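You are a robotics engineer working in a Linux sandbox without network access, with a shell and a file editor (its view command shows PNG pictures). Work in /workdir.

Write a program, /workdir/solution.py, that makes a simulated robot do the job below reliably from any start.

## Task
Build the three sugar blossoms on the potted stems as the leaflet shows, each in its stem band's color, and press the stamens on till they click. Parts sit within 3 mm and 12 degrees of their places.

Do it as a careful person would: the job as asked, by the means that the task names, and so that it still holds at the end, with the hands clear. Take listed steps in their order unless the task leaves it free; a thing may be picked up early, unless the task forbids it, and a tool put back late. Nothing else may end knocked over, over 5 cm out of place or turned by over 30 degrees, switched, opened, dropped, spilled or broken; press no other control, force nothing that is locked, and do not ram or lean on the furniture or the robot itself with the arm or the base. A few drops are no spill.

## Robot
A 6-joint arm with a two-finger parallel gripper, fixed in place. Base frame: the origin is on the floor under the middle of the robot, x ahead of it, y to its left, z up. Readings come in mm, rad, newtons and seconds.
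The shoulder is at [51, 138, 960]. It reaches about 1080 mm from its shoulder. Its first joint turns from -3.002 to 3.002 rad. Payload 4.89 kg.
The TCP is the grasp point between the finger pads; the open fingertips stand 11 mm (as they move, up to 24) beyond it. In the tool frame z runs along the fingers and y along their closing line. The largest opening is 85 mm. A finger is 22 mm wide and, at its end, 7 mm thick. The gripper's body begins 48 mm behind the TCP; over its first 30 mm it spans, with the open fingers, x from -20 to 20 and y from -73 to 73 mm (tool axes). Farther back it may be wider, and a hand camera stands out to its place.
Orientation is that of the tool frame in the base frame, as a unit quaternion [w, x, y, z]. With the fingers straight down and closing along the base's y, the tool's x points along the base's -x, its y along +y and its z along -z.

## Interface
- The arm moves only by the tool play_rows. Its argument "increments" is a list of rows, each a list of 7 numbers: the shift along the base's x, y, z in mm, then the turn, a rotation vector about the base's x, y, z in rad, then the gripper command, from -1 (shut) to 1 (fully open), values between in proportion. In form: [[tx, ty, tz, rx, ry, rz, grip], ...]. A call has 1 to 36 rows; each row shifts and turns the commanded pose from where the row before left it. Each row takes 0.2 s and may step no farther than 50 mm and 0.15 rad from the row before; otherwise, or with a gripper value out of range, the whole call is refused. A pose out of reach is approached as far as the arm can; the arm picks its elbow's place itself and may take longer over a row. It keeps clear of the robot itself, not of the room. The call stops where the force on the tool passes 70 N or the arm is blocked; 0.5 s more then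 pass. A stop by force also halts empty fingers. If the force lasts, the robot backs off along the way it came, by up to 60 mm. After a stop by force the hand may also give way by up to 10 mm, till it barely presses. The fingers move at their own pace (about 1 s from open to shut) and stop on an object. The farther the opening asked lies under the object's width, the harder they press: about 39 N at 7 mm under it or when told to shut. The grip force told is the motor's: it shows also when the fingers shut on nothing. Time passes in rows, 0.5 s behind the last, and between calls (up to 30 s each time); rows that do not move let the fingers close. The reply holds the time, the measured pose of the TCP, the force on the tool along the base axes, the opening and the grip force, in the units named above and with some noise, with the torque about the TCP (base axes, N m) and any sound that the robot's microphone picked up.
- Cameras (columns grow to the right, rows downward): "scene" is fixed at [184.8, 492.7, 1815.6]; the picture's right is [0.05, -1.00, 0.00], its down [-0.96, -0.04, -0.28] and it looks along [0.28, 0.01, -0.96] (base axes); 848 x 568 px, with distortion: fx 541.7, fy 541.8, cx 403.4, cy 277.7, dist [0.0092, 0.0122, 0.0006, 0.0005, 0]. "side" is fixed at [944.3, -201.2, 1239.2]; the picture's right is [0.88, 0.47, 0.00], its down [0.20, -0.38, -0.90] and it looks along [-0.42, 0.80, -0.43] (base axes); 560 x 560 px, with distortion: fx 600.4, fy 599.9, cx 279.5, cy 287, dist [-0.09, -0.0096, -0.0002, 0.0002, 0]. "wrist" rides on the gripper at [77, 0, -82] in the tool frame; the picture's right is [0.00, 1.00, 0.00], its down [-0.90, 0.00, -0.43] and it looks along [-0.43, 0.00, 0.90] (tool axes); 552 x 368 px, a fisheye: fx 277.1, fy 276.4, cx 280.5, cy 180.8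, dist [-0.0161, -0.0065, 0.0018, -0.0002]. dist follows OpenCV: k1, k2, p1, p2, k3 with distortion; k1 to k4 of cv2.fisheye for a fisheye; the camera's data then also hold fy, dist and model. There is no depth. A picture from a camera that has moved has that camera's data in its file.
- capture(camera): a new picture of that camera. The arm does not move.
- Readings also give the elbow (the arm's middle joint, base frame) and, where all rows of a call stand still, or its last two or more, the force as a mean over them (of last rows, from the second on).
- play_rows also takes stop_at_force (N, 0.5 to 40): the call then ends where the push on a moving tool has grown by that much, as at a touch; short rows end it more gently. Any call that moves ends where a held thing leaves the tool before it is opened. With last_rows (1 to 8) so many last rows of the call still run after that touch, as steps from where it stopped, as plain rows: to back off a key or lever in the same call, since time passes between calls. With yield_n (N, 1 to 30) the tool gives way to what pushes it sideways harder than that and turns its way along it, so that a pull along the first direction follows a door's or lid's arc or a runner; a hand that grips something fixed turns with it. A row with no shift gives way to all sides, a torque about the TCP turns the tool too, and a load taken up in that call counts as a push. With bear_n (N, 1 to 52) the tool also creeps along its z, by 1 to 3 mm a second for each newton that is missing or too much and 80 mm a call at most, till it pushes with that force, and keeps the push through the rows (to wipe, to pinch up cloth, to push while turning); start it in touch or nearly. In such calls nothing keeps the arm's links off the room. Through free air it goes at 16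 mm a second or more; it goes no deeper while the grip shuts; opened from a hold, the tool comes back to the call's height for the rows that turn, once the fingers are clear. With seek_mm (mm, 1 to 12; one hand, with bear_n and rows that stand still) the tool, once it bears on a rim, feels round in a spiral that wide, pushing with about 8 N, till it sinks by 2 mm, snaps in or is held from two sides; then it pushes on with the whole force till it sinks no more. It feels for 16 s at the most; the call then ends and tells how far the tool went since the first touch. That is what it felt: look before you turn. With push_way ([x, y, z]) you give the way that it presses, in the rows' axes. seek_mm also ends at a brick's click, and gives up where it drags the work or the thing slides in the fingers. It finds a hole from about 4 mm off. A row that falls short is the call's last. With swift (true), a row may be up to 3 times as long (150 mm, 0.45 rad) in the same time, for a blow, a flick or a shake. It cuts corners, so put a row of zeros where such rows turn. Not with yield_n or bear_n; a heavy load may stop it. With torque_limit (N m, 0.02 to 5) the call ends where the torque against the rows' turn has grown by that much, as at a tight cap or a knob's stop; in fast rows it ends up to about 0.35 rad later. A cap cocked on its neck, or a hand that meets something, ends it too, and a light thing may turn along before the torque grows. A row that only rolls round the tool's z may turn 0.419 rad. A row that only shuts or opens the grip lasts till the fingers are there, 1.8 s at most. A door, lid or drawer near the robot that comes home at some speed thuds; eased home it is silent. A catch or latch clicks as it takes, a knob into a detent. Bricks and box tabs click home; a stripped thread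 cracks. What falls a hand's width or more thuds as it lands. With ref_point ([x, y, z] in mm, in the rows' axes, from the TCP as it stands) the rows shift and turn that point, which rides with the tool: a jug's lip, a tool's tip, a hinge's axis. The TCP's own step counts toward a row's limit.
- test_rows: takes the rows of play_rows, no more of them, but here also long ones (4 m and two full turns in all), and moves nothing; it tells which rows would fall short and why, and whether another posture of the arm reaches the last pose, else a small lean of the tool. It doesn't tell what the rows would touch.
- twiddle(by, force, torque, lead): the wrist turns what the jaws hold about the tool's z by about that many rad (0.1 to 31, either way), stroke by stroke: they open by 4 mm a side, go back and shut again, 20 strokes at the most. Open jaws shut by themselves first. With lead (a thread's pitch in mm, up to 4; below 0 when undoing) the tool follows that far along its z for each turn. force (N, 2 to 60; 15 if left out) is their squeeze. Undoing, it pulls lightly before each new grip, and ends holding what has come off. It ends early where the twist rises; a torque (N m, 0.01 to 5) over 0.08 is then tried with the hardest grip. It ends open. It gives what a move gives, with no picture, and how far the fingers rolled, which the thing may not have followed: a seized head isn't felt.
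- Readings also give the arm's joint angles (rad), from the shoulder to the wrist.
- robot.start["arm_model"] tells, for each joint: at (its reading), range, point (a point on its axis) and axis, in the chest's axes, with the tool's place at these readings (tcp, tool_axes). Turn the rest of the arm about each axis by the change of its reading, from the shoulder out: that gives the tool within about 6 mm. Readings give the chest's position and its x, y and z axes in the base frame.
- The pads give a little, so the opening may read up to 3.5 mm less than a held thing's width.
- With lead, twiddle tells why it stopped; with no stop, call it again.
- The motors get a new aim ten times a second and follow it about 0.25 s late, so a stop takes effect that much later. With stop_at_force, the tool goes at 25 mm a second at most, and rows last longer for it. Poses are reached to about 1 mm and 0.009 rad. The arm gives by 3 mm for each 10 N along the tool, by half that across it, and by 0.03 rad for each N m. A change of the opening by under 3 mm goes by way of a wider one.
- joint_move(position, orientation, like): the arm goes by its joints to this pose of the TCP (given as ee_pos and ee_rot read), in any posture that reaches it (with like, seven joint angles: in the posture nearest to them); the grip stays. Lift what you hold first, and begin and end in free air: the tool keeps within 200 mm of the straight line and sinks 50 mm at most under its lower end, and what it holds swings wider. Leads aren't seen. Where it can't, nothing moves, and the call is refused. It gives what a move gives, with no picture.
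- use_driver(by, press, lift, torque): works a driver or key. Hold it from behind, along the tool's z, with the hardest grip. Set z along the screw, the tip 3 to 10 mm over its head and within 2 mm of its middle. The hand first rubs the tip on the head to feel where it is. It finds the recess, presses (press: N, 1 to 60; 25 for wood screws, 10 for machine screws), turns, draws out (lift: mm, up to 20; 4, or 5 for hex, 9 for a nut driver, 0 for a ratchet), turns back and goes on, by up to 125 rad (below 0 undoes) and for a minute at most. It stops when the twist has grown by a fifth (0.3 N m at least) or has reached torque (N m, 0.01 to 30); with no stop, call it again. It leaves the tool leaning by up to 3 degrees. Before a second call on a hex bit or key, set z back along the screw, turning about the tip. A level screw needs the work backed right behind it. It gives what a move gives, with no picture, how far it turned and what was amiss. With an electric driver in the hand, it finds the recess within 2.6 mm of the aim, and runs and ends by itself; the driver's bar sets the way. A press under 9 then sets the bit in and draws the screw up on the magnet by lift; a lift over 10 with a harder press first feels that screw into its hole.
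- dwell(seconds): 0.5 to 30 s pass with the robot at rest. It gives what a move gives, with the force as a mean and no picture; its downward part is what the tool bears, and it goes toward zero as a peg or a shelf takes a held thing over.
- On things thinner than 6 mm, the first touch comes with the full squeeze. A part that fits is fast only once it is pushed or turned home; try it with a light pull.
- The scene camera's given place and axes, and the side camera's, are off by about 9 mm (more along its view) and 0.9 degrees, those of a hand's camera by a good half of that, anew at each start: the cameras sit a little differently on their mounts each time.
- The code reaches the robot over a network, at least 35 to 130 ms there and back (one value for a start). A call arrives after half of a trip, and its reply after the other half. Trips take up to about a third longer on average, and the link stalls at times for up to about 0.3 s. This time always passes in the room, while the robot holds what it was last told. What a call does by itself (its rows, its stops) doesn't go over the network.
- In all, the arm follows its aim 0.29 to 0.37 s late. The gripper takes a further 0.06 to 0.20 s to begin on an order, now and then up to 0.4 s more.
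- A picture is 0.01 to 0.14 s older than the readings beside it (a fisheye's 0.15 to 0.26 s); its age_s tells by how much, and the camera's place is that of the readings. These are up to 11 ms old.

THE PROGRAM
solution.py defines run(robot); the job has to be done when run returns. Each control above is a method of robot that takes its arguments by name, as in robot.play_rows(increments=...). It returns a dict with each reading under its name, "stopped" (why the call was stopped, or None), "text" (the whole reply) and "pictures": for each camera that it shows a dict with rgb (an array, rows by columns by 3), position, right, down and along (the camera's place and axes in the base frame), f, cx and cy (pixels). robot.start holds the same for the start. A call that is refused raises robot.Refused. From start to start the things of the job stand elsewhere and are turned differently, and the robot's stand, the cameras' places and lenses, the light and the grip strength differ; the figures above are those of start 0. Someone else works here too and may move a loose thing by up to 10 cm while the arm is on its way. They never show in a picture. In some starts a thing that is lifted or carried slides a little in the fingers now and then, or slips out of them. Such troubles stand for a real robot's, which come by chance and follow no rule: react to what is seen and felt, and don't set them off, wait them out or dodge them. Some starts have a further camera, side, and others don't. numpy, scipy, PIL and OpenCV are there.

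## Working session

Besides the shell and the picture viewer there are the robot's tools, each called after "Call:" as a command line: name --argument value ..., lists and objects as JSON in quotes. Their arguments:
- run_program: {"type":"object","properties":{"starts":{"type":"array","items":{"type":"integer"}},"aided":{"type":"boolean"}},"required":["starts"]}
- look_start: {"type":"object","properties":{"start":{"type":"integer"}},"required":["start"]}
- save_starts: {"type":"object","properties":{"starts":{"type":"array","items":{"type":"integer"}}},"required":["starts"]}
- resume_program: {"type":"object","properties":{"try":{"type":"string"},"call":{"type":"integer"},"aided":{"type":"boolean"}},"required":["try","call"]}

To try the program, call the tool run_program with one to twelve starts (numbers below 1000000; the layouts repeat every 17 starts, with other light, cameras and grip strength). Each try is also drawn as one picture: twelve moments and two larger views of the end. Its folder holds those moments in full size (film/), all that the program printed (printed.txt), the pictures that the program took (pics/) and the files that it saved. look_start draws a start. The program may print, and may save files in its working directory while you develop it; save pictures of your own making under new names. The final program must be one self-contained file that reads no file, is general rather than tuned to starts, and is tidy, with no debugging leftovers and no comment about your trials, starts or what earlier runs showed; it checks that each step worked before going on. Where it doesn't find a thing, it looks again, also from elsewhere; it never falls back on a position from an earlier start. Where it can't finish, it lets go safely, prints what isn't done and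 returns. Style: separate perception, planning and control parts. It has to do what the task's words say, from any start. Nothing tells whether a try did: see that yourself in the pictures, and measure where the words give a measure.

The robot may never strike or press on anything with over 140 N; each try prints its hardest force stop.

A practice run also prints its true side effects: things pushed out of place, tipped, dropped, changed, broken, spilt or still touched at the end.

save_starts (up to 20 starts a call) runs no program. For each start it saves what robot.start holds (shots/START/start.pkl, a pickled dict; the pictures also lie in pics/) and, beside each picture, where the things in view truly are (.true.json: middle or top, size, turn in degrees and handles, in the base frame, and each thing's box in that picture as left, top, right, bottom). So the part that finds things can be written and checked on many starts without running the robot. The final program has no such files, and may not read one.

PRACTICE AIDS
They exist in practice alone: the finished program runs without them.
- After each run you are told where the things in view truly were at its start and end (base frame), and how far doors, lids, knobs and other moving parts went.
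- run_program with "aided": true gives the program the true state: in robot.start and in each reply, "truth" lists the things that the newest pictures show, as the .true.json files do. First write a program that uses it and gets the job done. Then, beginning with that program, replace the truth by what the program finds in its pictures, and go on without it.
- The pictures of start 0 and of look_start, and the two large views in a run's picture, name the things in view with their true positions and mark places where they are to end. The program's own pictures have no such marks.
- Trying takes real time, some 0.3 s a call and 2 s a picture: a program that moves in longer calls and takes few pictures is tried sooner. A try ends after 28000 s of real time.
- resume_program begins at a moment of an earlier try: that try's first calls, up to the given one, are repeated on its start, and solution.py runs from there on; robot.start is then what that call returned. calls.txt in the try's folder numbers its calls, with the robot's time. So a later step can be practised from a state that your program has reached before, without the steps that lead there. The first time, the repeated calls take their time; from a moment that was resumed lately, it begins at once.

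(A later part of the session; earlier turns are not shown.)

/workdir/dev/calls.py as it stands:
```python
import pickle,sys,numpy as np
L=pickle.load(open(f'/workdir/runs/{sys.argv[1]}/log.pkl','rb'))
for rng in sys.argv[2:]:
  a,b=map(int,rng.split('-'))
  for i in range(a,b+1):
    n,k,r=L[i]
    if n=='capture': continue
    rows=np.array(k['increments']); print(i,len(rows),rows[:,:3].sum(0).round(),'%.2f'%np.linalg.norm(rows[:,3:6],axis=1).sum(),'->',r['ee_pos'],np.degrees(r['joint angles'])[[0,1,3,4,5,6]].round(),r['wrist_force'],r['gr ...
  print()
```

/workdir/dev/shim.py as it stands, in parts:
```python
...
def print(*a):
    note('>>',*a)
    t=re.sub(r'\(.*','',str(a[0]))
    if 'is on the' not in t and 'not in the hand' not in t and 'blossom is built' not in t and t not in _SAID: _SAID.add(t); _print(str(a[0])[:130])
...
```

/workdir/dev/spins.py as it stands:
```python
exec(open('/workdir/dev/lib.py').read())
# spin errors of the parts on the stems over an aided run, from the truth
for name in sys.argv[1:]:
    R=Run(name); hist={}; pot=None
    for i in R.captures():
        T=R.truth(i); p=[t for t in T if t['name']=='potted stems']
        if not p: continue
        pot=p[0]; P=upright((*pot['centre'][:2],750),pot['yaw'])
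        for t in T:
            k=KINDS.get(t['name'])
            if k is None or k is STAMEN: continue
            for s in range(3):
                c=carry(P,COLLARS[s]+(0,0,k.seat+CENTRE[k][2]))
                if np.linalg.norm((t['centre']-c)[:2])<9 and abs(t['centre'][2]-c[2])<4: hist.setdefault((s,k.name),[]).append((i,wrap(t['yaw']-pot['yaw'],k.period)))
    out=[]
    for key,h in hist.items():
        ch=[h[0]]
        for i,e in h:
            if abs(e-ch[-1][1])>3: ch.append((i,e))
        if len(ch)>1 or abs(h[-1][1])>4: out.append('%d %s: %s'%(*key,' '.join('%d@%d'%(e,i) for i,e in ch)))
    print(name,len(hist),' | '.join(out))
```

Call:
run_program --starts '[0,3,4,7,9,11]' --aided true

```text
start 0: the program ran to its end; ended at 1145 s after 656 calls; force stops 0; side effects: none; picture: runs/017_start0/film.png
truly, at the start (base frame, mm): potted stems middle [557.0, 562.0, 851.0], turned -114.0 degrees; leaf pair middle [684.0, 427.0, 778.0], turned -41.0 degrees; calyx middle [613.0, 379.0, 781.0], turned -41.0 degrees; large petal ring middle [321.0, 802.0, 782.0], turned -44.0 degrees; small petal ring middle [327.0, 678.0, 782.0], turned -44.0 degrees; leaf pair middle [753.0, 369.0, 778.0], turned -41.0 degrees; calyx middle [648.0, 350.0, 781.0], turned -41.0 degrees; large petal ring middle [386.0, 740.0, 782.0], turned -44.0 degrees; small petal ring middle [197.0, 802.0, 782.0], turned -44.0 degrees; leaf pair middle [821.0, 310.0, 778.0], turned -41.0 degrees; calyx middle [682.0, 321.0, 781.0], turned -41.0 degrees; large petal ring middle [256.0, 864.0, 782.0], turned -44.0 degrees; small petal ring middle [262.0, 740.0, 782.0], turned -44.0 degrees; stamen middle [715.0, 290.0, 784.0], turned 139.0 degrees; stamen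 middle [749.0, 261.0, 784.0], turned 139.0 degrees; stamen middle [783.0, 232.0, 784.0], turned 139.0 degrees
truly, at the end (base frame, mm): potted stems middle [557.0, 561.0, 851.0], turned -114.0 degrees; leaf pair middle [523.0, 494.0, 898.0], turned 33.0 degrees; calyx middle [521.0, 495.0, 907.0], turned 29.0 degrees; large petal ring middle [586.0, 633.0, 909.0], turned -43.0 degrees; small petal ring middle [585.0, 632.0, 915.0], turned -44.0 degrees; leaf pair middle [585.0, 632.0, 888.0], turned -115.0 degrees; calyx middle [584.0, 633.0, 897.0], turned 29.0 degrees; large petal ring middle [572.0, 555.0, 939.0], turned -43.0 degrees; small petal ring middle [571.0, 555.0, 945.0], turned -115.0 degrees; leaf pair middle [572.0, 554.0, 918.0], turned 66.0 degrees; calyx middle [571.0, 555.0, 927.0], turned 30.0 degrees; large petal ring middle [523.0, 495.0, 919.0], turned -43.0 degrees; small petal ring middle [522.0, 493.0, 925.0], turned -43.0 degrees; stamen middle [522.0, 494.0, 933.0], turned 175.0 degrees; stamen middle [585.0, 632.0, 923.0], turned 168.0 degrees; stamen middle [572.0, 555.0, 953.0], turned 154.0 degrees
Trying again: the green leaf pair is not where it was.
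Trying again: the green leaf pair cannot be put on as it is held.
Trying again: a move was hindered (stopped in row 30: the force on the tool changed by as much as was asked; the commanded pose no
Trying again: the pot has moved.
Trying again: the board of petals has moved.
Trying again: the board of greens has moved.
Trying again: the yellow stamen is not where it was.
real 1141 s, cpu 92 s, 182 pictures

start 3: the program ran to its end; ended at 1001 s after 599 calls; force stops 0; side effects: none; picture: runs/017_start3/film.png
truly, at the start (base frame, mm): potted stems middle [518.0, 578.0, 851.0], turned 18.0 degrees; leaf pair middle [626.0, 449.0, 778.0], turned -50.0 degrees; calyx middle [548.0, 413.0, 781.0], turned -50.0 degrees; large petal ring middle [271.0, 831.0, 782.0], turned -52.0 degrees; small petal ring middle [259.0, 707.0, 782.0], turned -52.0 degrees; leaf pair middle [684.0, 379.0, 778.0], turned -50.0 degrees; calyx middle [577.0, 378.0, 781.0], turned -50.0 degrees; large petal ring middle [326.0, 760.0, 782.0], turned -52.0 degrees; small petal ring middle [148.0, 849.0, 782.0], turned -52.0 degrees; leaf pair middle [741.0, 310.0, 778.0], turned -50.0 degrees; calyx middle [606.0, 344.0, 781.0], turned -50.0 degrees; large petal ring middle [216.0, 902.0, 782.0], turned -52.0 degrees; small petal ring middle [203.0, 778.0, 782.0], turned -52.0 degrees; stamen middle [633.0, 308.0, 784.0], turned 130.0 degrees; stamen middle [662.0, 274.0, 784.0], turned 130.0 degrees; stamen middle [691.0, 239.0, 784.0], turned 130.0 degrees
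truly, at the end (base frame, mm): potted stems middle [518.0, 578.0, 851.0], turned 19.0 degrees; leaf pair middle [591.0, 599.0, 898.0], turned 19.0 degrees; calyx middle [591.0, 600.0, 907.0], turned 19.0 degrees; large petal ring middle [449.0, 549.0, 909.0], turned -124.0 degrees; small petal ring middle [447.0, 549.0, 915.0], turned -64.0 degrees; leaf pair middle [448.0, 550.0, 888.0], turned 19.0 degrees; calyx middle [447.0, 551.0, 897.0], turned 19.0 degrees; large petal ring middle [514.0, 594.0, 939.0], turned -54.0 degrees; small petal ring middle [512.0, 593.0, 945.0], turned -54.0 degrees; leaf pair middle [512.0, 593.0, 918.0], turned 20.0 degrees; calyx middle [512.0, 594.0, 927.0], turned 18.0 degrees; large petal ring middle [592.0, 600.0, 919.0], turned -54.0 degrees; small petal ring middle [590.0, 599.0, 925.0], turned -52.0 degrees; stamen middle [591.0, 599.0, 933.0], turned 149.0 degrees; stamen middle [447.0, 550.0, 923.0], turned 148.0 degrees; stamen middle [513.0, 593.0, 953.0], turned 149.0 degrees
Trying again: the board of greens has moved.
Trying again: the pot has moved.
Trying again: the board of petals has moved.
Trying again: the pot is not to be seen.
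Trying again: a move was hindered (stopped in row 11: the force on the tool changed by as much as was asked; the commanded pose no
Left for now: the pink small ring could not be put on.
real 1356 s, cpu 177 s, 157 pictures

start 4: the program ran to its end; ended at 780 s after 529 calls; force stops 0; side effects: none; picture: runs/017_start4/film.png
truly, at the start (base frame, mm): potted stems middle [471.0, 596.0, 851.0], turned -10.0 degrees; leaf pair middle [543.0, 435.0, 778.0], turned -34.0 degrees; calyx middle [479.0, 378.0, 781.0], turned -34.0 degrees; large petal ring middle [279.0, 776.0, 782.0], turned -48.0 degrees; small petal ring middle [276.0, 652.0, 782.0], turned -48.0 degrees; leaf pair middle [618.0, 385.0, 778.0], turned -34.0 degrees; calyx middle [516.0, 353.0, 781.0], turned -34.0 degrees; large petal ring middle [339.0, 710.0, 782.0], turned -48.0 degrees; small petal ring middle [155.0, 785.0, 782.0], turned -48.0 degrees; leaf pair middle [693.0, 335.0, 778.0], turned -34.0 degrees; calyx middle [553.0, 328.0, 781.0], turned -34.0 degrees; large petal ring middle [218.0, 843.0, 782.0], turned -48.0 degrees; small petal ring middle [215.0, 718.0, 782.0], turned -48.0 degrees; stamen middle [590.0, 302.0, 784.0], turned 146.0 degrees; stamen middle [628.0, 278.0, 784.0], turned 146.0 degrees; stamen middle [665.0, 253.0, 784.0], turned 146.0 degrees
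truly, at the end (base frame, mm): potted stems middle [471.0, 596.0, 851.0], turned -10.0 degrees; leaf pair middle [545.0, 578.0, 898.0], turned -10.0 degrees; calyx middle [546.0, 580.0, 907.0], turned -10.0 degrees; large petal ring middle [397.0, 605.0, 909.0], turned -82.0 degrees; small petal ring middle [395.0, 605.0, 915.0], turned -82.0 degrees; leaf pair middle [396.0, 604.0, 888.0], turned -10.0 degrees; calyx middle [396.0, 606.0, 897.0], turned -11.0 degrees; large petal ring middle [475.0, 611.0, 939.0], turned -82.0 degrees; small petal ring middle [473.0, 611.0, 945.0], turned -83.0 degrees; leaf pair middle [474.0, 611.0, 918.0], turned -10.0 degrees; calyx middle [474.0, 613.0, 927.0], turned -10.0 degrees; large petal ring middle [546.0, 579.0, 919.0], turned -81.0 degrees; small petal ring middle [545.0, 578.0, 925.0], turned -81.0 degrees; stamen middle [545.0, 579.0, 933.0], turned 179.0 degrees; stamen middle [396.0, 605.0, 923.0], turned 172.0 degrees; stamen middle [474.0, 612.0, 953.0], turned 172.0 degrees
Trying again: the pot has moved.
Trying again: the board of greens has moved.
Trying again: the board of petals has moved.
real 900 s, cpu 50 s, 152 pictures

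start 7: the program ran to its end; ended at 902 s after 589 calls; force stops 0; side effects: none; picture: runs/017_start7/film.png
truly, at the start (base frame, mm): potted stems middle [509.0, 693.0, 851.0], turned 47.0 degrees; leaf pair middle [569.0, 575.0, 778.0], turned -39.0 degrees; calyx middle [500.0, 524.0, 781.0], turned -39.0 degrees; large petal ring middle [317.0, 888.0, 782.0], turned -44.0 degrees; small petal ring middle [321.0, 764.0, 782.0], turned -44.0 degrees; leaf pair middle [639.0, 519.0, 778.0], turned -39.0 degrees; calyx middle [535.0, 496.0, 781.0], turned -39.0 degrees; large petal ring middle [381.0, 825.0, 782.0], turned -44.0 degrees; small petal ring middle [193.0, 889.0, 782.0], turned -44.0 degrees; leaf pair middle [710.0, 463.0, 778.0], turned -39.0 degrees; calyx middle [570.0, 468.0, 781.0], turned -39.0 degrees; large petal ring middle [252.0, 951.0, 782.0], turned -44.0 degrees; small petal ring middle [257.0, 826.0, 782.0], turned -44.0 degrees; stamen middle [605.0, 439.0, 784.0], turned 141.0 degrees; stamen middle [640.0, 411.0, 784.0], turned 141.0 degrees; stamen middle [675.0, 383.0, 784.0], turned 141.0 degrees
truly, at the end (base frame, mm): potted stems middle [508.0, 693.0, 851.0], turned 50.0 degrees; leaf pair middle [560.0, 748.0, 898.0], turned -129.0 degrees; calyx middle [561.0, 748.0, 907.0], turned -94.0 degrees; large petal ring middle [463.0, 634.0, 909.0], turned -23.0 degrees; small petal ring middle [462.0, 631.0, 915.0], turned -23.0 degrees; leaf pair middle [462.0, 633.0, 888.0], turned 49.0 degrees; calyx middle [461.0, 634.0, 897.0], turned 49.0 degrees; large petal ring middle [496.0, 704.0, 939.0], turned -23.0 degrees; small petal ring middle [495.0, 703.0, 945.0], turned -95.0 degrees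; leaf pair middle [496.0, 703.0, 918.0], turned 50.0 degrees; calyx middle [496.0, 705.0, 927.0], turned -23.0 degrees; large petal ring middle [562.0, 749.0, 919.0], turned -95.0 degrees; small petal ring middle [560.0, 748.0, 925.0], turned -94.0 degrees; stamen middle [560.0, 748.0, 933.0], turned 126.0 degrees; stamen middle [462.0, 632.0, 923.0], turned 178.0 degrees; stamen middle [496.0, 703.0, 953.0], turned 178.0 degrees
Trying again: the pot has moved.
Trying again: the board of greens has moved.
Trying again: the green calyx is not where it was.
Trying again: the board of petals has moved.
Trying again: the yellow stamen is not where it was.
real 931 s, cpu 64 s, 157 pictures

start 9: the program ran to its end; ended at 1036 s after 687 calls; force stops 0; side effects: none; picture: runs/017_start9/film.png
truly, at the start (base frame, mm): potted stems middle [552.0, 602.0, 851.0], turned -149.0 degrees; leaf pair middle [666.0, 420.0, 778.0], turned -56.0 degrees; calyx middle [585.0, 393.0, 781.0], turned -56.0 degrees; large petal ring middle [342.0, 734.0, 782.0], turned -48.0 degrees; small petal ring middle [339.0, 610.0, 782.0], turned -48.0 degrees; leaf pair middle [716.0, 345.0, 778.0], turned -56.0 degrees; calyx middle [609.0, 355.0, 781.0], turned -56.0 degrees; large petal ring middle [402.0, 668.0, 782.0], turned -48.0 degrees; small petal ring middle [218.0, 743.0, 782.0], turned -48.0 degrees; leaf pair middle [765.0, 270.0, 778.0], turned -56.0 degrees; calyx middle [634.0, 318.0, 781.0], turned -56.0 degrees; large petal ring middle [281.0, 801.0, 782.0], turned -48.0 degrees; small petal ring middle [278.0, 677.0, 782.0], turned -48.0 degrees; stamen middle [658.0, 280.0, 784.0], turned 124.0 degrees; stamen middle [683.0, 242.0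, 784.0], turned 124.0 degrees; stamen middle [708.0, 205.0, 784.0], turned 124.0 degrees
truly, at the end (base frame, mm): potted stems middle [551.0, 602.0, 851.0], turned -149.0 degrees; leaf pair middle [484.0, 566.0, 898.0], turned -150.0 degrees; calyx middle [486.0, 567.0, 907.0], turned -78.0 degrees; large petal ring middle [615.0, 645.0, 909.0], turned -77.0 degrees; small petal ring middle [613.0, 644.0, 915.0], turned -77.0 degrees; leaf pair middle [614.0, 644.0, 888.0], turned 31.0 degrees; calyx middle [614.0, 646.0, 897.0], turned -4.0 degrees; large petal ring middle [560.0, 589.0, 939.0], turned -77.0 degrees; small petal ring middle [559.0, 588.0, 945.0], turned -77.0 degrees; leaf pair middle [559.0, 588.0, 918.0], turned 31.0 degrees; calyx middle [560.0, 589.0, 927.0], turned -6.0 degrees; large petal ring middle [485.0, 566.0, 919.0], turned -78.0 degrees; small petal ring middle [483.0, 566.0, 925.0], turned -76.0 degrees; stamen middle [484.0, 566.0, 933.0], turned 134.0 degrees; stamen middle [614.0, 645.0, 923.0], turned 136.0 degrees; stamen middle [560.0, 588.0, 953.0], turned 118.0 degrees
Trying again: the board of greens has moved.
Trying again: the pot has moved.
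Trying again: the green calyx met the spindle's tip.
Trying again: the pot is not where it was.
Trying again: the purple large ring is not on its stem.
Trying again: the board of petals has moved.
Trying again: the pot is not to be seen.
real 1108 s, cpu 72 s, 203 pictures

start 11: the program ran to its end; ended at 870 s after 571 calls; force stops 0; side effects: none; picture: runs/017_start11/film.png
truly, at the start (base frame, mm): potted stems middle [566.0, 581.0, 851.0], turned -89.0 degrees; leaf pair middle [686.0, 444.0, 778.0], turned -45.0 degrees; calyx middle [612.0, 402.0, 781.0], turned -45.0 degrees; large petal ring middle [287.0, 752.0, 782.0], turned -46.0 degrees; small petal ring middle [289.0, 627.0, 782.0], turned -46.0 degrees; leaf pair middle [749.0, 381.0, 778.0], turned -45.0 degrees; calyx middle [643.0, 370.0, 781.0], turned -45.0 degrees; large petal ring middle [350.0, 687.0, 782.0], turned -46.0 degrees; small petal ring middle [163.0, 756.0, 782.0], turned -46.0 degrees; leaf pair middle [813.0, 317.0, 778.0], turned -45.0 degrees; calyx middle [675.0, 338.0, 781.0], turned -45.0 degrees; large petal ring middle [224.0, 816.0, 782.0], turned -46.0 degrees; small petal ring middle [226.0, 692.0, 782.0], turned -46.0 degrees; stamen middle [706.0, 305.0, 784.0], turned 135.0 degrees; stamen middle [738.0, 273.0, 784.0], turned 135.0 degrees; stamen middle [769.0, 242.0, 784.0], turned 135.0 degrees
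truly, at the end (base frame, mm): potted stems middle [566.0, 580.0, 851.0], turned -89.0 degrees; leaf pair middle [564.0, 505.0, 898.0], turned 91.0 degrees; calyx middle [564.0, 506.0, 907.0], turned -18.0 degrees; large petal ring middle [561.0, 657.0, 909.0], turned -88.0 degrees; small petal ring middle [559.0, 656.0, 915.0], turned -89.0 degrees; leaf pair middle [560.0, 656.0, 888.0], turned 91.0 degrees; calyx middle [558.0, 657.0, 897.0], turned 56.0 degrees; large petal ring middle [582.0, 581.0, 939.0], turned -89.0 degrees; small petal ring middle [581.0, 581.0, 945.0], turned -89.0 degrees; leaf pair middle [581.0, 580.0, 918.0], turned 91.0 degrees; calyx middle [582.0, 582.0, 927.0], turned -17.0 degrees; large petal ring middle [565.0, 504.0, 919.0], turned -89.0 degrees; small petal ring middle [563.0, 504.0, 925.0], turned -88.0 degrees; stamen middle [564.0, 504.0, 933.0], turned 144.0 degrees; stamen middle [560.0, 656.0, 923.0], turned 144.0 degrees; stamen middle [582.0, 581.0, 953.0], turned 144.0 degrees
Trying again: the pot has moved.
Trying again: the board of greens has moved.
Trying again: the board of petals has moved.
real 958 s, cpu 51 s, 162 pictures
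```

```bash
cd /workdir && python dev/story.py $(ls runs | grep ^017) | cut -c1-420; python dev/spins.py $(ls runs | grep ^017)
```

```text
== 017_start0
24 DROP moved green leaf pair [ 36. -28.] pinch(p0 w21) <green leaf pair is not where it was.> fit(.58,.71 z27 t0) grip(p-0 w74) =74 OK@78
88 DROP moved pot [35. 83.] -24 <green leaf pair cannot be put on as it is held.> lay(p0 t0) <a move was hindered : force on tool changed by as much as wa> lay(p0 t0) <a move was hindered : force on tool changed by as much as wa> lay(p0 t0) fit(.61,.71 z3 t1) pinch(p10 w21) =20 lay(p6 t4) fit(.60,.74 z3 t1) grip(p1 w74) =74 OK@184
194 DROP moved pot [-59.  33.] 28 <pot has moved.> OK@217
226 DROP moved pot [-82. -19.] -29 <pot has moved.> OK@249
262 DROP moved pot [-20. -21.] -14 <pot has moved.> OK@285
294 DROP moved pot [-0. 65.] 21 <pot has moved.> OK@317
326 DROP moved pot [-34. -62.] -16 <pot has moved.> OK@350
379 DROP moved pot [-66.  -6.] -18 grip(p0 w55) =54 <pot has moved.> OK@412
412 DROP moved pot [44. 30.] -7 grip(p0 w40) =41 <pot has moved.> OK@446
446 DROP moved board of petals [37. 17.] 1 grip(p0 w40) <board of petals has moved.> grip(p0 w40) =40 OK@476
476 DROP moved pot [-30.  11.] 6 grip(p0 w40) =40 <pot has moved.> OK@510
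510 DROP moved board of greens [54. 83.] -3 grip(p0 w13) <board of greens has moved.> grip(p0 w13) =12 OK@551
551 DROP moved board of greens [50. 10.] -16 grip(p0 w13) <board of greens has moved.> grip(p0 w13) =12 OK@591
591 DROP moved board of greens [-31.  -4.] -17 grip(p0 w13) <yellow stamen is not where it was.> fit(.58,.91 z35 t0) grip(p0 w13) =13 OK@655
== 017_start11
37 DROP moved pot [ 61. -36.] 1 <pot has moved.> OK@65
65 DROP moved board of greens [-31.  31.] -15 grip(p0 w74) <board of greens has moved.> grip(p0 w74) =74 OK@97
97 DROP moved board of greens [-12. -22.] -1 grip(p0 w74) <board of greens has moved.> grip(p0 w74) =73 OK@131
131 DROP moved pot [-39.  10.] -8 grip(p0 w26) =26 <pot has moved.> OK@164
173 DROP moved pot [-70.  61.] -27 <pot has moved.> OK@201
212 DROP moved pot [-45.  29.] -9 <pot has moved.> OK@236
236 DROP moved pot [84. 52.] -22 grip(p0 w55) =54 <pot has moved.> OK@270
279 DROP moved pot [ 16. -38.] -25 <pot has moved.> OK@307
307 DROP moved board of petals [-19.  -7.] -17 grip(p0 w55) <board of petals has moved.> grip(p0 w55) =54 OK@342
342 DROP moved board of petals [-39.   1.] -16 grip(p0 w40) <board of petals has moved.> grip(p0 w40) =40 OK@377
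386 DROP moved pot [ 79. -34.] -18 <pot has moved.> OK@413
423 DROP moved pot [-29.  -9.] -26 <pot has moved.> OK@446
458 DROP moved pot [ 30. -62.] -12 <pot has moved.> OK@487
487 DROP moved pot [38.  7.] -25 grip(p0 w13) =12 <pot has moved.> OK@533
== 017_start3
24 DROP moved board of greens [36. -1.] 4 grip(p0 w74) <board of greens has moved.> grip(p0 w74) =74 OK@56
112 DROP moved board of greens [-50.   6.] 11 grip(p0 w26) <board of greens has moved.> grip(p0 w26) =26 OK@145
145 DROP moved board of greens [ 44. -67.] -19 grip(p0 w26) <board of greens has moved.> grip(p0 w26) =26 OK@178
187 DROP moved pot [-33.  53.] -30 <pot has moved.> OK@210
210 DROP moved board of petals [-27.  -9.] -7 grip(p6 w55) <board of petals has moved.> grip(p6 w55) =55 OK@240
240 DROP moved pot [ 43. -66.] 19 grip(p0 w55) =55 <pot has moved.> OK@273
303 DROP moved board of petals [ 7. 36.] -11 grip(p0 w40) <board of petals has moved.> grip(p0 w40) =40 OK@337
337 DROP moved board of petals [-10.  23.] 19 grip(p0 w40) <board of petals has moved.> grip(p0 w40) =40 OK@368
377 DROP moved pot [37. 89.] -20 <pot is not to be seen.> <pot is not to be seen.> <pot is not to be seen.> lay(p0 t0) <a move was hindered : force on tool changed by as much as wa> lay(p0 t0) <a move was hindered : force on tool changed by as much as wa> lay(p0 t0) <a move was hindered : force on tool changed by as much as wa> lay(p0 t0) <a move was hindered : force on tool changed by as much as wa> lay(p0 t0) <a mo
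452 DROP moved pot [-52. -21.] 20 <pot has moved.> OK@476
476 DROP moved board of greens [50. 61.] -11 grip(p0 w13) <board of greens has moved.> grip(p0 w13) =12 OK@517
== 017_start4
24 DROP moved pot [-68. -48.] 5 grip(p0 w74) =74 <pot has moved.> OK@56
56 DROP moved board of greens [18.  8.] 1 grip(p0 w74) <board of greens has moved.> grip(p0 w74) =74 OK@86
117 DROP moved board of greens [68. 64.] -11 grip(p0 w26) <board of greens has moved.> grip(p0 w26) =26 OK@147
147 DROP moved board of greens [  3. -20.] -3 grip(p0 w26) <board of greens has moved.> grip(p0 w26) =26 OK@178
242 DROP moved board of petals [-43.  43.] 18 grip(p0 w55) <board of petals has moved.> grip(p0 w55) =55 OK@272
272 DROP moved board of petals [-12.  36.] 1 grip(p0 w55) <board of petals has moved.> grip(p0 w55) =54 OK@305
345 DROP moved pot [28. 35.] 15 <pot has moved.> OK@369
378 DROP moved pot [ 67. -15.] -20 <pot has moved.> OK@407
407 DROP moved board of greens [-42. -58.] 15 grip(p0 w13) <board of greens has moved.> grip(p0 w13) =12 OK@444
444 DROP moved pot [-10.  65.] -14 grip(p0 w13) =13 <pot has moved.> OK@487
498 DROP moved pot [-58.  78.] -19 <pot has moved.> OK@528
== 017_start7
65 DROP moved pot [-65.  53.] -26 <pot has moved.> OK@88
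88 DROP moved board of greens [-85. -42.] 2 grip(p0 w74) <board of greens has moved.> grip(p0 w74) =73 OK@121
121 DROP moved green calyx [49.  5.] pinch(p-30 w27) <green calyx is not where it was.> fit(.33,.61 z31 t1) grip(p7 w26) =26 OK@179
179 DROP moved board of greens [41. 74.] -16 grip(p0 w26) <board of greens has moved.> grip(p0 w26) =26 OK@210
274 DROP moved board of petals [ 17. -94.] -17 grip(p0 w55) <board of petals has moved.> grip(p6 w55) =54 OK@308
308 DROP moved board of petals [-63.  27.] 1 grip(p0 w55) <board of petals has moved.> grip(p0 w55) =54 OK@344
379 DROP moved pot [-6. 20.] 1 grip(p0 w40) <pot has moved.> grip(p0 w40) =41 OK@412
443 DROP moved board of greens [ 18. -16.] 6 grip(p6 w13) <board of greens has moved.> grip(p6 w13) =12 OK@484
484 DROP moved board of greens [12. 92.] -9 grip(p0 w13) <board of greens has moved.> grip(p0 w13) =12 OK@523
523 DROP moved board of greens [ 75. -24.] 1 grip(p0 w13) <yellow stamen is not where it was.> fit(.45,.88 z34 t0) grip(p0 w13) =12 OK@588
== 017_start9
24 DROP moved board of greens [79.  5.] -5 grip(p0 w74) <board of greens has moved.> grip(p0 w74) =74 OK@54
63 DROP moved pot [ 67. -23.] -22 <pot has moved.> OK@90
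90 DROP moved board of greens [-79. -29.] -11 grip(p0 w74) <board of greens has moved.> grip(p0 w74) =74 OK@120
178 DROP moved board of greens [-28.  10.] 6 grip(p0 w26) <board of greens has moved.> grip(p0 w26) =26 <green calyx met spindle's tip.> OK@226
226 DROP moved pot [14. 59.] 24 grip(p0 w55) <pot has moved.> grip(p0 w55) =54 <pot is not where it was.> <pot is not where it was.> <purple large ring is not on its stem.> fit(.58,.83 z7 t3) grip(p2 w55) =54 OK@368
368 DROP moved board of petals [ 16. -20.] -3 grip(p0 w55) <board of petals has moved.> grip(p0 w55) =54 OK@398
459 DROP moved board of petals [-10. -23.] -12 grip(p0 w40) <board of petals has moved.> grip(p0 w40) =40 OK@491
520 DROP moved pot [ 51. -47.] 23 grip(p0 w13) <pot has moved.> grip(p0 w13) =13 OK@561
594 DROP moved pot [ 24. -78.] -7 grip(p0 w13) =12 <pot is not to be seen.> <pot is not to be seen.> <pot is not to be seen.> lay(p0 t0) fit(.26,.85 z8 t0) grip(p6 w13) =13 OK@686
017_start0 12 0 leaf pair: -1@73 -32@103
017_start11 12 
017_start3 12 2 small ring: 0@368 -11@455
017_start4 12 
017_start7 12 
017_start9 12 
```

```bash
cd /workdir && sed -n '/^88 /,/^125 /p' runs/017_start0/notes.txt | cut -c1-190 | head -30; python dev/calls.py 017_start0 88-104 | cut -c1-200; echo ======; sed -n '/^377 /,/^400 /p' runs/017_start3/notes.txt | cut -c1-170 | head -40; echo =====;  sed -n '/^226 /,/^300 /p' runs/017_start9/notes.txt | cut -c1-170 | grep -v probe | head -50
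```

```text
88 t180 INJECT moved pot [35. 83.] -24 0 0
88 t180 >> Trying again: the green leaf pair cannot be put on as it is held.
88 t180 laying cost 0.57
88 t180 lay green leaf pair yaw 30.00 pitch 0.00 tilt 0.36 [463.96 527.37 766.17]
91 t198 !! play_rows ["stopped in row 30: the force on the tool changed by as much as was asked; the commanded pose now lies on the row's line, as far along as the tool got"] [464.8, 528.7, 
91 t198 >> Trying again: a move was hindered (stopped in row 30: the force on the tool changed by as much as was asked; the commanded pose now lies on the row's line, as far along as the too
91 t198 laying cost 0.57
91 t198 lay green leaf pair yaw 30.00 pitch 0.00 tilt 0.36 [463.96 527.37 766.17]
94 t214 !! play_rows ["stopped in row 30: the force on the tool changed by as much as was asked; the commanded pose now lies on the row's line, as far along as the tool got"] [464.2, 528.7, 
94 t214 >> Trying again: a move was hindered (stopped in row 30: the force on the tool changed by as much as was asked; the commanded pose now lies on the row's line, as far along as the too
94 t214 laying cost 0.57
94 t214 lay green leaf pair yaw 30.00 pitch 0.00 tilt 0.36 [463.96 527.37 766.17]
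109 t252 confirm pot edge 0.03 933.32 colour -0.09 0.93 [584.3  647.82 749.44] -134.36
109 t252 discover pot 0.66 [550.22 562.85 749.44] -114.49
109 t252 confirm pot edge 0.38 1294.73 colour 0.69 1.00 [552.88 563.19 749.44] -113.62
109 t252 candidate green leaf pair 1.02 [470.81 510.73 756.  ] 0.71 0.04
109 t252 candidate green leaf pair 0.54 [507.27 517.3  900.31] 0.41 0.09
109 t252 candidate green leaf pair 0.50 [447.18 554.07 756.  ] 0.37 0.04
109 t252 candidate green leaf pair 0.41 [546.17 466.15 891.37] 0.33 0.10
120 t289 loose green leaf pair cover 0.71 edge 0.61 [462.83 526.44 752.87] 0.89 [(0, 0.82), (0, 0.8), (0, 0.76), (0, 0.75), (170, 0.58)]
120 t289 grip cost inf
120 t289 pinch cost 1.09 1029
120 t289 pick green leaf pair False yaw -51.12 pitch 10.00 rel 10.13 20.94 29.94
127 t322 gripped 20.20 18.20 [0.01 0.14 0.1 ] [-0.21  0.38  0.03]
128 t323 laying cost 0.17
128 t323 lay green leaf pair yaw 90.00 pitch 6.00 tilt 3.95 [404.29 569.01 776.69]
143 t365 confirm pot edge 0.34 1175.88 colour 0.67 1.00 [552.7  563.21 749.42] -113.56
143 t365 candidate green leaf pair 1.04 [403.03 564.39 756.  ] 0.73 0.04
143 t365 candidate green leaf pair 0.64 [503.8  552.85 855.62] 0.54 0.30
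143 t365 candidate green leaf pair 0.52 [410.91 615.6  756.  ] 0.38 0.04
88 3 [ 0.  0. 14.] 0.00 -> [752.8, 369.0, 797.6] [ 18.  51.  68. 119.  90.  59.] [-0.1, 0.3, 0.1] 73.5  
89 6 [  0.   0. 212.] 0.00 -> [752.6, 368.4, 1008.8] [18. 41. 52. 94. 90. 59.] [0.1, 0.4, -0.1] 73.5  
90 10 [-290.  159.    0.] 1.23 -> [463.4, 526.8, 1008.8] [ 41.  24.  81. 104.  90.  11.] [-0.3, -0.2, -0.7] 73.5  
91 31 [   0.    0. -227.] 0.00 -> [464.8, 528.7, 790.5] [ 41.  38.  94. 133.  90.  11.] [-1.3, 1.8, 1.5] 73.5 stopped in row 30: the force on the tool changed by as much  
92 7 [  0.   0. 218.] 0.00 -> [462.3, 529.0, 1009.3] [ 41.  24.  81. 105.  90.  11.] [0.7, 0.5, -0.4] 73.5  
93 1 [-1. -1.  0.] 0.01 -> [462.5, 527.9, 1009.3] [ 41.  24.  81. 104.  90.  11.] [-0.2, -0.2, 0.1] 73.5  
94 31 [   0.    0. -227.] 0.00 -> [464.2, 528.7, 788.2] [ 41.  38.  94. 133.  90.  11.] [-1.6, 0.7, 1.4] 73.5 stopped in row 30: the force on the tool changed by as much  
95 7 [  0.   0. 220.] 0.00 -> [463.9, 528.7, 1010.1] [ 41.  24.  81. 104.  90.  11.] [0.4, -0.1, -0.1] 73.5  
96 1 [-0. -1.  0.] 0.00 -> [464.2, 528.1, 1009.9] [ 41.  24.  81. 105.  90.  11.] [-0.3, 0.0, -0.1] 73.5  
97 31 [   0.    0. -227.] 0.00 -> [463.8, 527.0, 781.6] [ 41.  39.  95. 133.  90.  11.] [0.1, 0.7, 0.4] 73.5  
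98 8 [  0.   0. -15.] 0.00 -> [463.0, 527.0, 767.4] [ 41.  40.  95. 135.  90.  11.] [-0.5, -0.2, 0.6] 73.5  
99 3 [0. 0. 0.] 0.00 -> [463.1, 527.0, 767.4] [ 41.  40.  95. 135.  90.  11.] [-0.5, -0.1, 0.5] 85.2  
100 4 [ 0.  0. 30.] 0.00 -> [464.2, 526.9, 797.5] [ 41.  37.  94. 131.  90.  11.] [0.1, 0.0, -0.3] 85.2  
101 6 [  0.   0. 212.] 0.00 -> [464.5, 527.3, 1008.9] [ 41.  24.  81. 104.  90.  11.] [0.0, 0.6, -0.8] 85.2  
102 12 [-138.   13.    0.] 0.68 -> [325.8, 540.8, 1008.0] [ 54.  14.  96. 115.  98.  61.] [0.1, 0.4, -0.5] 85.2  
104 12 [ 90. -82.   4.] 1.06 -> [414.8, 458.2, 1013.1] [ 39.  12.  96. 108.  90. -14.] [-0.8, -0.9, -0.4] 85.2  

======
377 t545 INJECT moved pot [37. 89.] -20 0 0
382 t552 held pink small ring False edge 0.38 [0.38 0.21 0.2  0.06 0.38] [-0.06 -0.    0.19 -0.41  0.39 -0.26]
382 t552 confirm pot edge 0.02 1205.47 colour 0.00 0.47 [553.53 661.25 749.93] 0.39
382 t552 discover pot 0.31 [558.74 656.52 749.93] -58.44
382 t552 confirm pot edge 0.04 1696.52 colour 0.36 0.67 [558.2  658.78 749.93] -56.68
386 t559 confirm pot edge 0.02 521.81 colour -0.22 0.40 [553.07 665.26 749.93] -4.99
386 t559 discover pot 0.25 [571.74 704.52 749.93] -90.44
386 t559 confirm pot edge 0.02 678.91 colour 0.22 0.58 [569.53 702.82 749.93] -89.44
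386 t559 >> Trying again: the pot is not to be seen.
390 t564 held pink small ring False edge 0.39 [0.39 0.21 0.21 0.08 0.39] [-0.06 -0.05  0.09  0.36 -0.28  0.03]
390 t564 confirm pot edge 0.02 1207.15 colour -0.02 0.49 [552.12 661.01 749.93] -4.40
390 t564 discover pot 0.31 [558.74 656.52 749.93] -58.44
390 t564 confirm pot edge 0.04 1673.95 colour 0.37 0.66 [556.26 659.92 749.93] -56.65
394 t570 confirm pot edge 0.02 507.81 colour -0.15 0.43 [555.68 665.03 749.93] 1.09
394 t570 discover pot 0.25 [571.74 706.52 749.93] -88.44
394 t570 confirm pot edge 0.02 695.92 colour 0.20 0.60 [570.87 705.25 749.93] -89.58
394 t570 >> Trying again: the pot is not to be seen.
398 t575 held pink small ring False edge 0.40 [0.4  0.22 0.21 0.07 0.4 ] [-0.07  0.04  0.16 -0.07 -0.02  0.08]
398 t575 confirm pot edge 0.02 1224.11 colour -0.02 0.49 [553.2  660.74 749.93] -4.94
398 t575 discover pot 0.31 [558.74 656.52 749.93] -58.44
398 t575 confirm pot edge 0.04 1675.19 colour 0.38 0.65 [556.54 660.   749.93] -56.91
402 t582 confirm pot edge 0.02 510.63 colour -0.18 0.43 [555.32 665.03 749.93] 1.91
402 t582 discover pot 0.25 [571.74 706.02 749.93] -90.44
402 t582 confirm pot edge 0.02 685.02 colour 0.21 0.57 [568.9  702.5  749.93] -89.95
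402 t582 >> Trying again: the pot is not to be seen.
402 t582 laying cost 0.07
402 t582 lay pink small ring yaw 45.00 pitch 0.00 tilt 0.46 [468.29 509.3  778.32]
404 t595 !! play_rows ["stopped in row 11: the force on the tool changed by as much as was asked; the commanded pose now lies on the row's line, as far along as the tool 
404 t595 >> Trying again: a move was hindered (stopped in row 11: the force on the tool changed by as much as was asked; the commanded pose now lies on the row's line, as
404 t595 laying cost 0.07
404 t595 lay pink small ring yaw 45.00 pitch 0.00 tilt 0.46 [468.29 509.3  778.32]
407 t608 !! play_rows ["stopped in row 11: the force on the tool changed by as much as was asked; the commanded pose now lies on the row's line, as far along as the tool 
407 t608 >> Trying again: a move was hindered (stopped in row 11: the force on the tool changed by as much as was asked; the commanded pose now lies on the row's line, as
407 t608 laying cost 0.07
407 t608 lay pink small ring yaw 45.00 pitch 0.00 tilt 0.46 [468.29 509.3  778.32]
410 t622 !! play_rows ["stopped in row 11: the force on the tool changed by as much as was asked; the commanded pose now lies on the row's line, as far along as the tool 
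410 t622 >> Trying again: a move was hindered (stopped in row 11: the force on the tool changed by as much as was asked; the commanded pose now lies on the row's line, as
410 t622 laying cost 0.07
410 t622 lay pink small ring yaw 45.00 pitch 0.00 tilt 0.46 [468.29 509.3  778.32]
413 t635 !! play_rows ["stopped in row 11: the force on the tool changed by as much as was asked; the commanded pose now lies on the row's line, as far along as the tool 
=====
226 t328 confirm pot edge 0.39 751.91 colour 0.76 0.75 [549.19 604.15 750.06] -148.96
226 t328 part green calyx edge 0.31 98.97 colour 0.67 0.93 moved [ 0.1   0.03 -0.03] -1.04 [0.31 0.31 0.14 0.15 0.15 0.31]
226 t328 >> The green calyx is on the pink stem.
226 t328 INJECT moved pot [14. 59.] 24 0 0
226 t328 grip cost 0.04
226 t328 pick purple large ring True yaw 60.29 pitch 0.00 rel 0.00 54.90 66.90
228 t332 confirm board of petals edge 0.55 422.36 colour 0.92 0.97 [309.49 704.03 749.57] -47.73
228 t332 confirm pot edge 0.03 271.92 colour -0.13 0.50 [563.33 661.53 750.06] -122.03
228 t332 discover pot 0.23 [545.01 603.5  750.06] -133.83
228 t332 confirm pot edge 0.37 218.70 colour 0.55 0.39 [549.04 603.07 750.06] -131.91
228 t332 >> Trying again: the pot has moved.
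228 t332 grip cost 0.04
228 t332 pick purple large ring True yaw 60.27 pitch 0.00 rel 0.00 54.90 66.90
230 t334 confirm board of petals edge 0.55 421.22 colour 0.92 0.97 [309.58 704.13 749.6 ] -47.72
232 t337 part purple large ring edge 0.54 236.59 colour 0.93 1.00 moved [-0.26  0.36  0.5 ] 0.36 [0.54 0.54 0.24 0.24 0.26 0.54]
235 t342 gripped 54.40 14.30 [0.02 0.01 0.23] [ 0.19 -0.38 -0.19]
236 t342 held purple large ring True edge 0.36 [0.36] [-0.09  0.7  -0.04 -0.29 -0.56  0.02]
242 t350 held purple large ring False edge 0.34 [0.34 0.19 0.13 0.07 0.2 ] [ 0.   -0.09  0.27  0.38  0.39  0.21]
242 t350 confirm pot edge 0.17 1085.00 colour 0.57 0.68 [547.84 603.34 750.05] -130.02
244 t353 held purple large ring False edge 0.38 [0.14 0.38 0.37 0.14 0.13] [ 0.14 -0.6   5.6   2.44  0.71 -0.66]
244 t353 stays pot 0.08 453.31 [0.56 0.56 2.13]
244 t353 >> Trying again: the pot is not where it was.
249 t358 held purple large ring False edge 0.39 [0.39 0.39 0.18 0.05 0.27] [ 0.    0.05 -0.02  0.03  0.39  0.35]
249 t358 confirm pot edge 0.18 1037.00 colour 0.59 0.65 [547.91 603.49 750.07] -129.70
251 t361 held purple large ring False edge 0.38 [0.38 0.38 0.14 0.06 0.21] [ 0.05 -0.13 -0.06  0.2  -0.23 -0.26]
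251 t361 stays pot 0.09 450.38 [0.   1.25 1.12]
251 t361 >> Trying again: the pot is not where it was.
256 t366 held purple large ring False edge 0.40 [0.4  0.39 0.18 0.05 0.23] [-0.01  0.1   0.02 -0.14  0.36  0.17]
256 t366 confirm pot edge 0.18 1049.38 colour 0.59 0.64 [547.87 603.31 750.05] -129.68
258 t369 held purple large ring False edge 0.39 [0.39 0.39 0.15 0.05 0.18] [ 0.03 -0.12 -0.04  0.12 -0.31 -0.19]
258 t369 stays pot 0.08 459.21 [0.42 1.94 1.19]
258 t369 spindle 0 edge 0.08 136.15 moved [-0.08 -0.36 -0.09] [0.16 0.18 0.27]
265 t378 lead [0. 0. 0.] Placing(cost=np.float64(0.0001896449107879883), spin=np.float64(72.0), rise=np.float64(0.8))
266 t380 !! play_rows ["stopped in row 5: the force on the tool changed by as much as was asked; the commanded pose now lies on the row's line, as far along as the tool g
266 t380 lowered [-0.06 -0.32 10.37] [-0.1  0.1  0.5] stopped in row 5: the force on the tool changed by as much as was asked; the commanded pose now lies on the row's li
267 t380 stays pot 0.09 399.19 [-0.12  0.94  0.8 ]
268 t382 !! play_rows ['heard: thud'] [500.7, 543.5, 948.7] 60.80
272 t386 confirm pot edge 0.14 471.43 colour 0.30 0.54 [548.08 602.73 750.05] -132.42
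272 t386 discover pot 0.37 [547.87 605.81 750.05] -146.68
272 t386 confirm pot edge 0.29 394.39 colour 0.53 0.43 [548.94 603.97 750.05] -149.06
272 t386 part purple large ring edge 0.04 131.45 colour -0.01 1.00 moved [2.77 2.95 0.03] -33.37 [0.02 0.04 0.01 0.02 0.04 0.02]
274 t388 confirm pot edge 0.29 1048.93 colour 0.58 0.76 [548.79 604.27 750.06] -149.04
274 t388 part purple large ring edge 0.03 261.48 colour -0.01 1.00 moved [ 3.21  2.61 -0.  ] -33.32 [0.01 0.03 0.02 0.02 0.03 0.02]
274 t388 >> Trying again: the purple large ring is not on its stem.
278 t391 confirm pot edge 0.37 1226.14 colour 0.77 0.86 [549.22 604.43 750.1 ] -149.30
278 t391 part purple large ring edge 0.03 258.29 colour -0.01 1.00 moved [1.72 2.69 0.03] 24.40 [0.03 0.02 0.03 0.03 0.02 0.02]
286 t405 confirm pot edge 0.37 1427.84 colour 0.75 0.95 [549.54 604.58 750.19] -149.35
286 t405 candidate purple large ring 0.13 [540.15 545.92 892.13] 0.10 0.02
286 t405 candidate purple large ring 0.07 [497.84 555.97 914.46] 0.05 0.02
286 t405 candidate purple large ring 0.06 [457.72 562.32 941.26] 0.05 0.02
```

```bash
cd /workdir && cat > /tmp/cf.py <<'E'
import glob,re,numpy as np
for name in ('pot','board of greens','board of petals'):
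    A=[]
    for f in sorted(glob.glob('/workdir/runs/015*/notes.txt')+glob.glob('/workdir/runs/012*/notes.txt')):
        for m in re.finditer(r'(\d+) t\d+ confirm '+name+r' edge (\S+) (\S+) colour (\S+) (\S+)',open(f).read()):
            A.append([float(x) for x in m.groups()])
            n,e,s,c,sh=A[-1]
            if e<0.21 or c<0.4 or (sh<.15 and s<100): print('   ',f.split('/')[3],name,A[-1])
    A=np.array(A); print(name,len(A)); print(np.percentile(A[:,1:],[0,1,5,25,50,95],axis=0).round(2))
for key,pat in (('stays',r'stays pot (\S+) (\S+)'),('spindle',r'spindle \d edge (\S+) (\S+)')):
    A=np.array([[float(x) for x in m.groups()] for f in glob.glob('/workdir/runs/01[5-6]*/notes.txt') for m in re.finditer(pat,open(f).read())])
    print(key,len(A)); print(np.percentile(A,[0,1,5,25,50,95],axis=0).round(2).T)
E
python /tmp/cf.py; echo; grep -h "confirm pot" -B1 runs/017_*/notes.txt | grep -A1 "confirm board" | grep "confirm pot" | awk '{print $6,$7,$9,$10}' | sort -n | tr '\n' '|'
```

```text
pot 591
[[2.70000e-01 2.44550e+02 5.40000e-01 1.10000e-01]
 [3.10000e-01 2.54740e+02 6.00000e-01 1.30000e-01]
 [3.50000e-01 3.48420e+02 6.30000e-01 2.60000e-01]
 [3.80000e-01 5.83500e+02 7.20000e-01 4.50000e-01]
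 [4.10000e-01 7.34110e+02 7.70000e-01 6.20000e-01]
 [5.30000e-01 1.65952e+03 8.70000e-01 9.70000e-01]]
board of greens 196
[[2.6000e-01 7.1800e+00 5.1000e-01 4.9000e-01]
 [3.1000e-01 7.4200e+00 5.2000e-01 5.1000e-01]
 [3.4000e-01 8.0600e+00 5.8000e-01 6.4000e-01]
 [3.9000e-01 2.8590e+01 7.3000e-01 1.0000e+00]
 [4.3000e-01 1.6498e+02 7.9000e-01 1.0000e+00]
 [5.0000e-01 6.1343e+02 8.8000e-01 1.0000e+00]]
board of petals 136
[[4.0000e-01 6.1160e+01 8.1000e-01 5.0000e-01]
 [4.2000e-01 6.4090e+01 8.2000e-01 5.0000e-01]
 [4.4000e-01 6.6850e+01 8.3000e-01 7.2000e-01]
 [4.8000e-01 1.2427e+02 8.6000e-01 1.0000e+00]
 [5.1000e-01 2.7652e+02 8.8000e-01 1.0000e+00]
 [5.6000e-01 7.6744e+02 9.4000e-01 1.0000e+00]]
stays 417
[[2.0000e-01 2.6000e-01 3.1000e-01 3.6000e-01 4.0000e-01 4.9000e-01]
 [1.3447e+02 1.8557e+02 2.4225e+02 3.4556e+02 4.9272e+02 7.8668e+02]]
spindle 209
[[2.4000e-01 2.5000e-01 3.0000e-01 3.5000e-01 4.0000e-01 5.6000e-01]
 [3.3220e+01 3.5150e+01 3.8630e+01 6.3020e+01 1.5142e+02 2.6073e+02]]

0.03 271.92 -0.13 0.50|0.04 548.22 0.01 0.57|0.05 672.01 0.20 0.68|0.32 579.63 0.68 0.80|0.33 395.10 0.76 0.81|0.34 493.90 0.66 0.54|0.34 634.69 0.63 0.63|0.36 608.83 0.62 0.70|0.36 635.02 0.67 0.71|0.36 674.03 0.66 0.67|0.37 499.50 0.65 0.64|0.38 385.67 0.75 0.39|0.38 450.13 0.69 0.41|0.39 421.46 0.66 0.49|0.39 441.24 0.68 0.49|0.39 526.28 0.75 0.79|0.39 611.31 0.72 0.72|0.40 331.43 0.72 0.32|0.41 312.58 0.81 0.52|0.41 532.79 0.81 0.85|0.43 431.53 0.83 0.86|0.44 384.59 0.73 0.56|0.44 408.31 0.82 0.48|0.46 276.98 0.77 0.58|0.47 223.14 0.82 0.75|0.47 402.94 0.85 0.59|0.47 510.84 0.83 0.91|0.48 551.89 0.86 0.92|0.50 422.35 0.85 0.68|0.50 491.87 0.87 0.93|0.51 293.59 0.67 0.82|0.54 320.50 0.81 1.00|
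```

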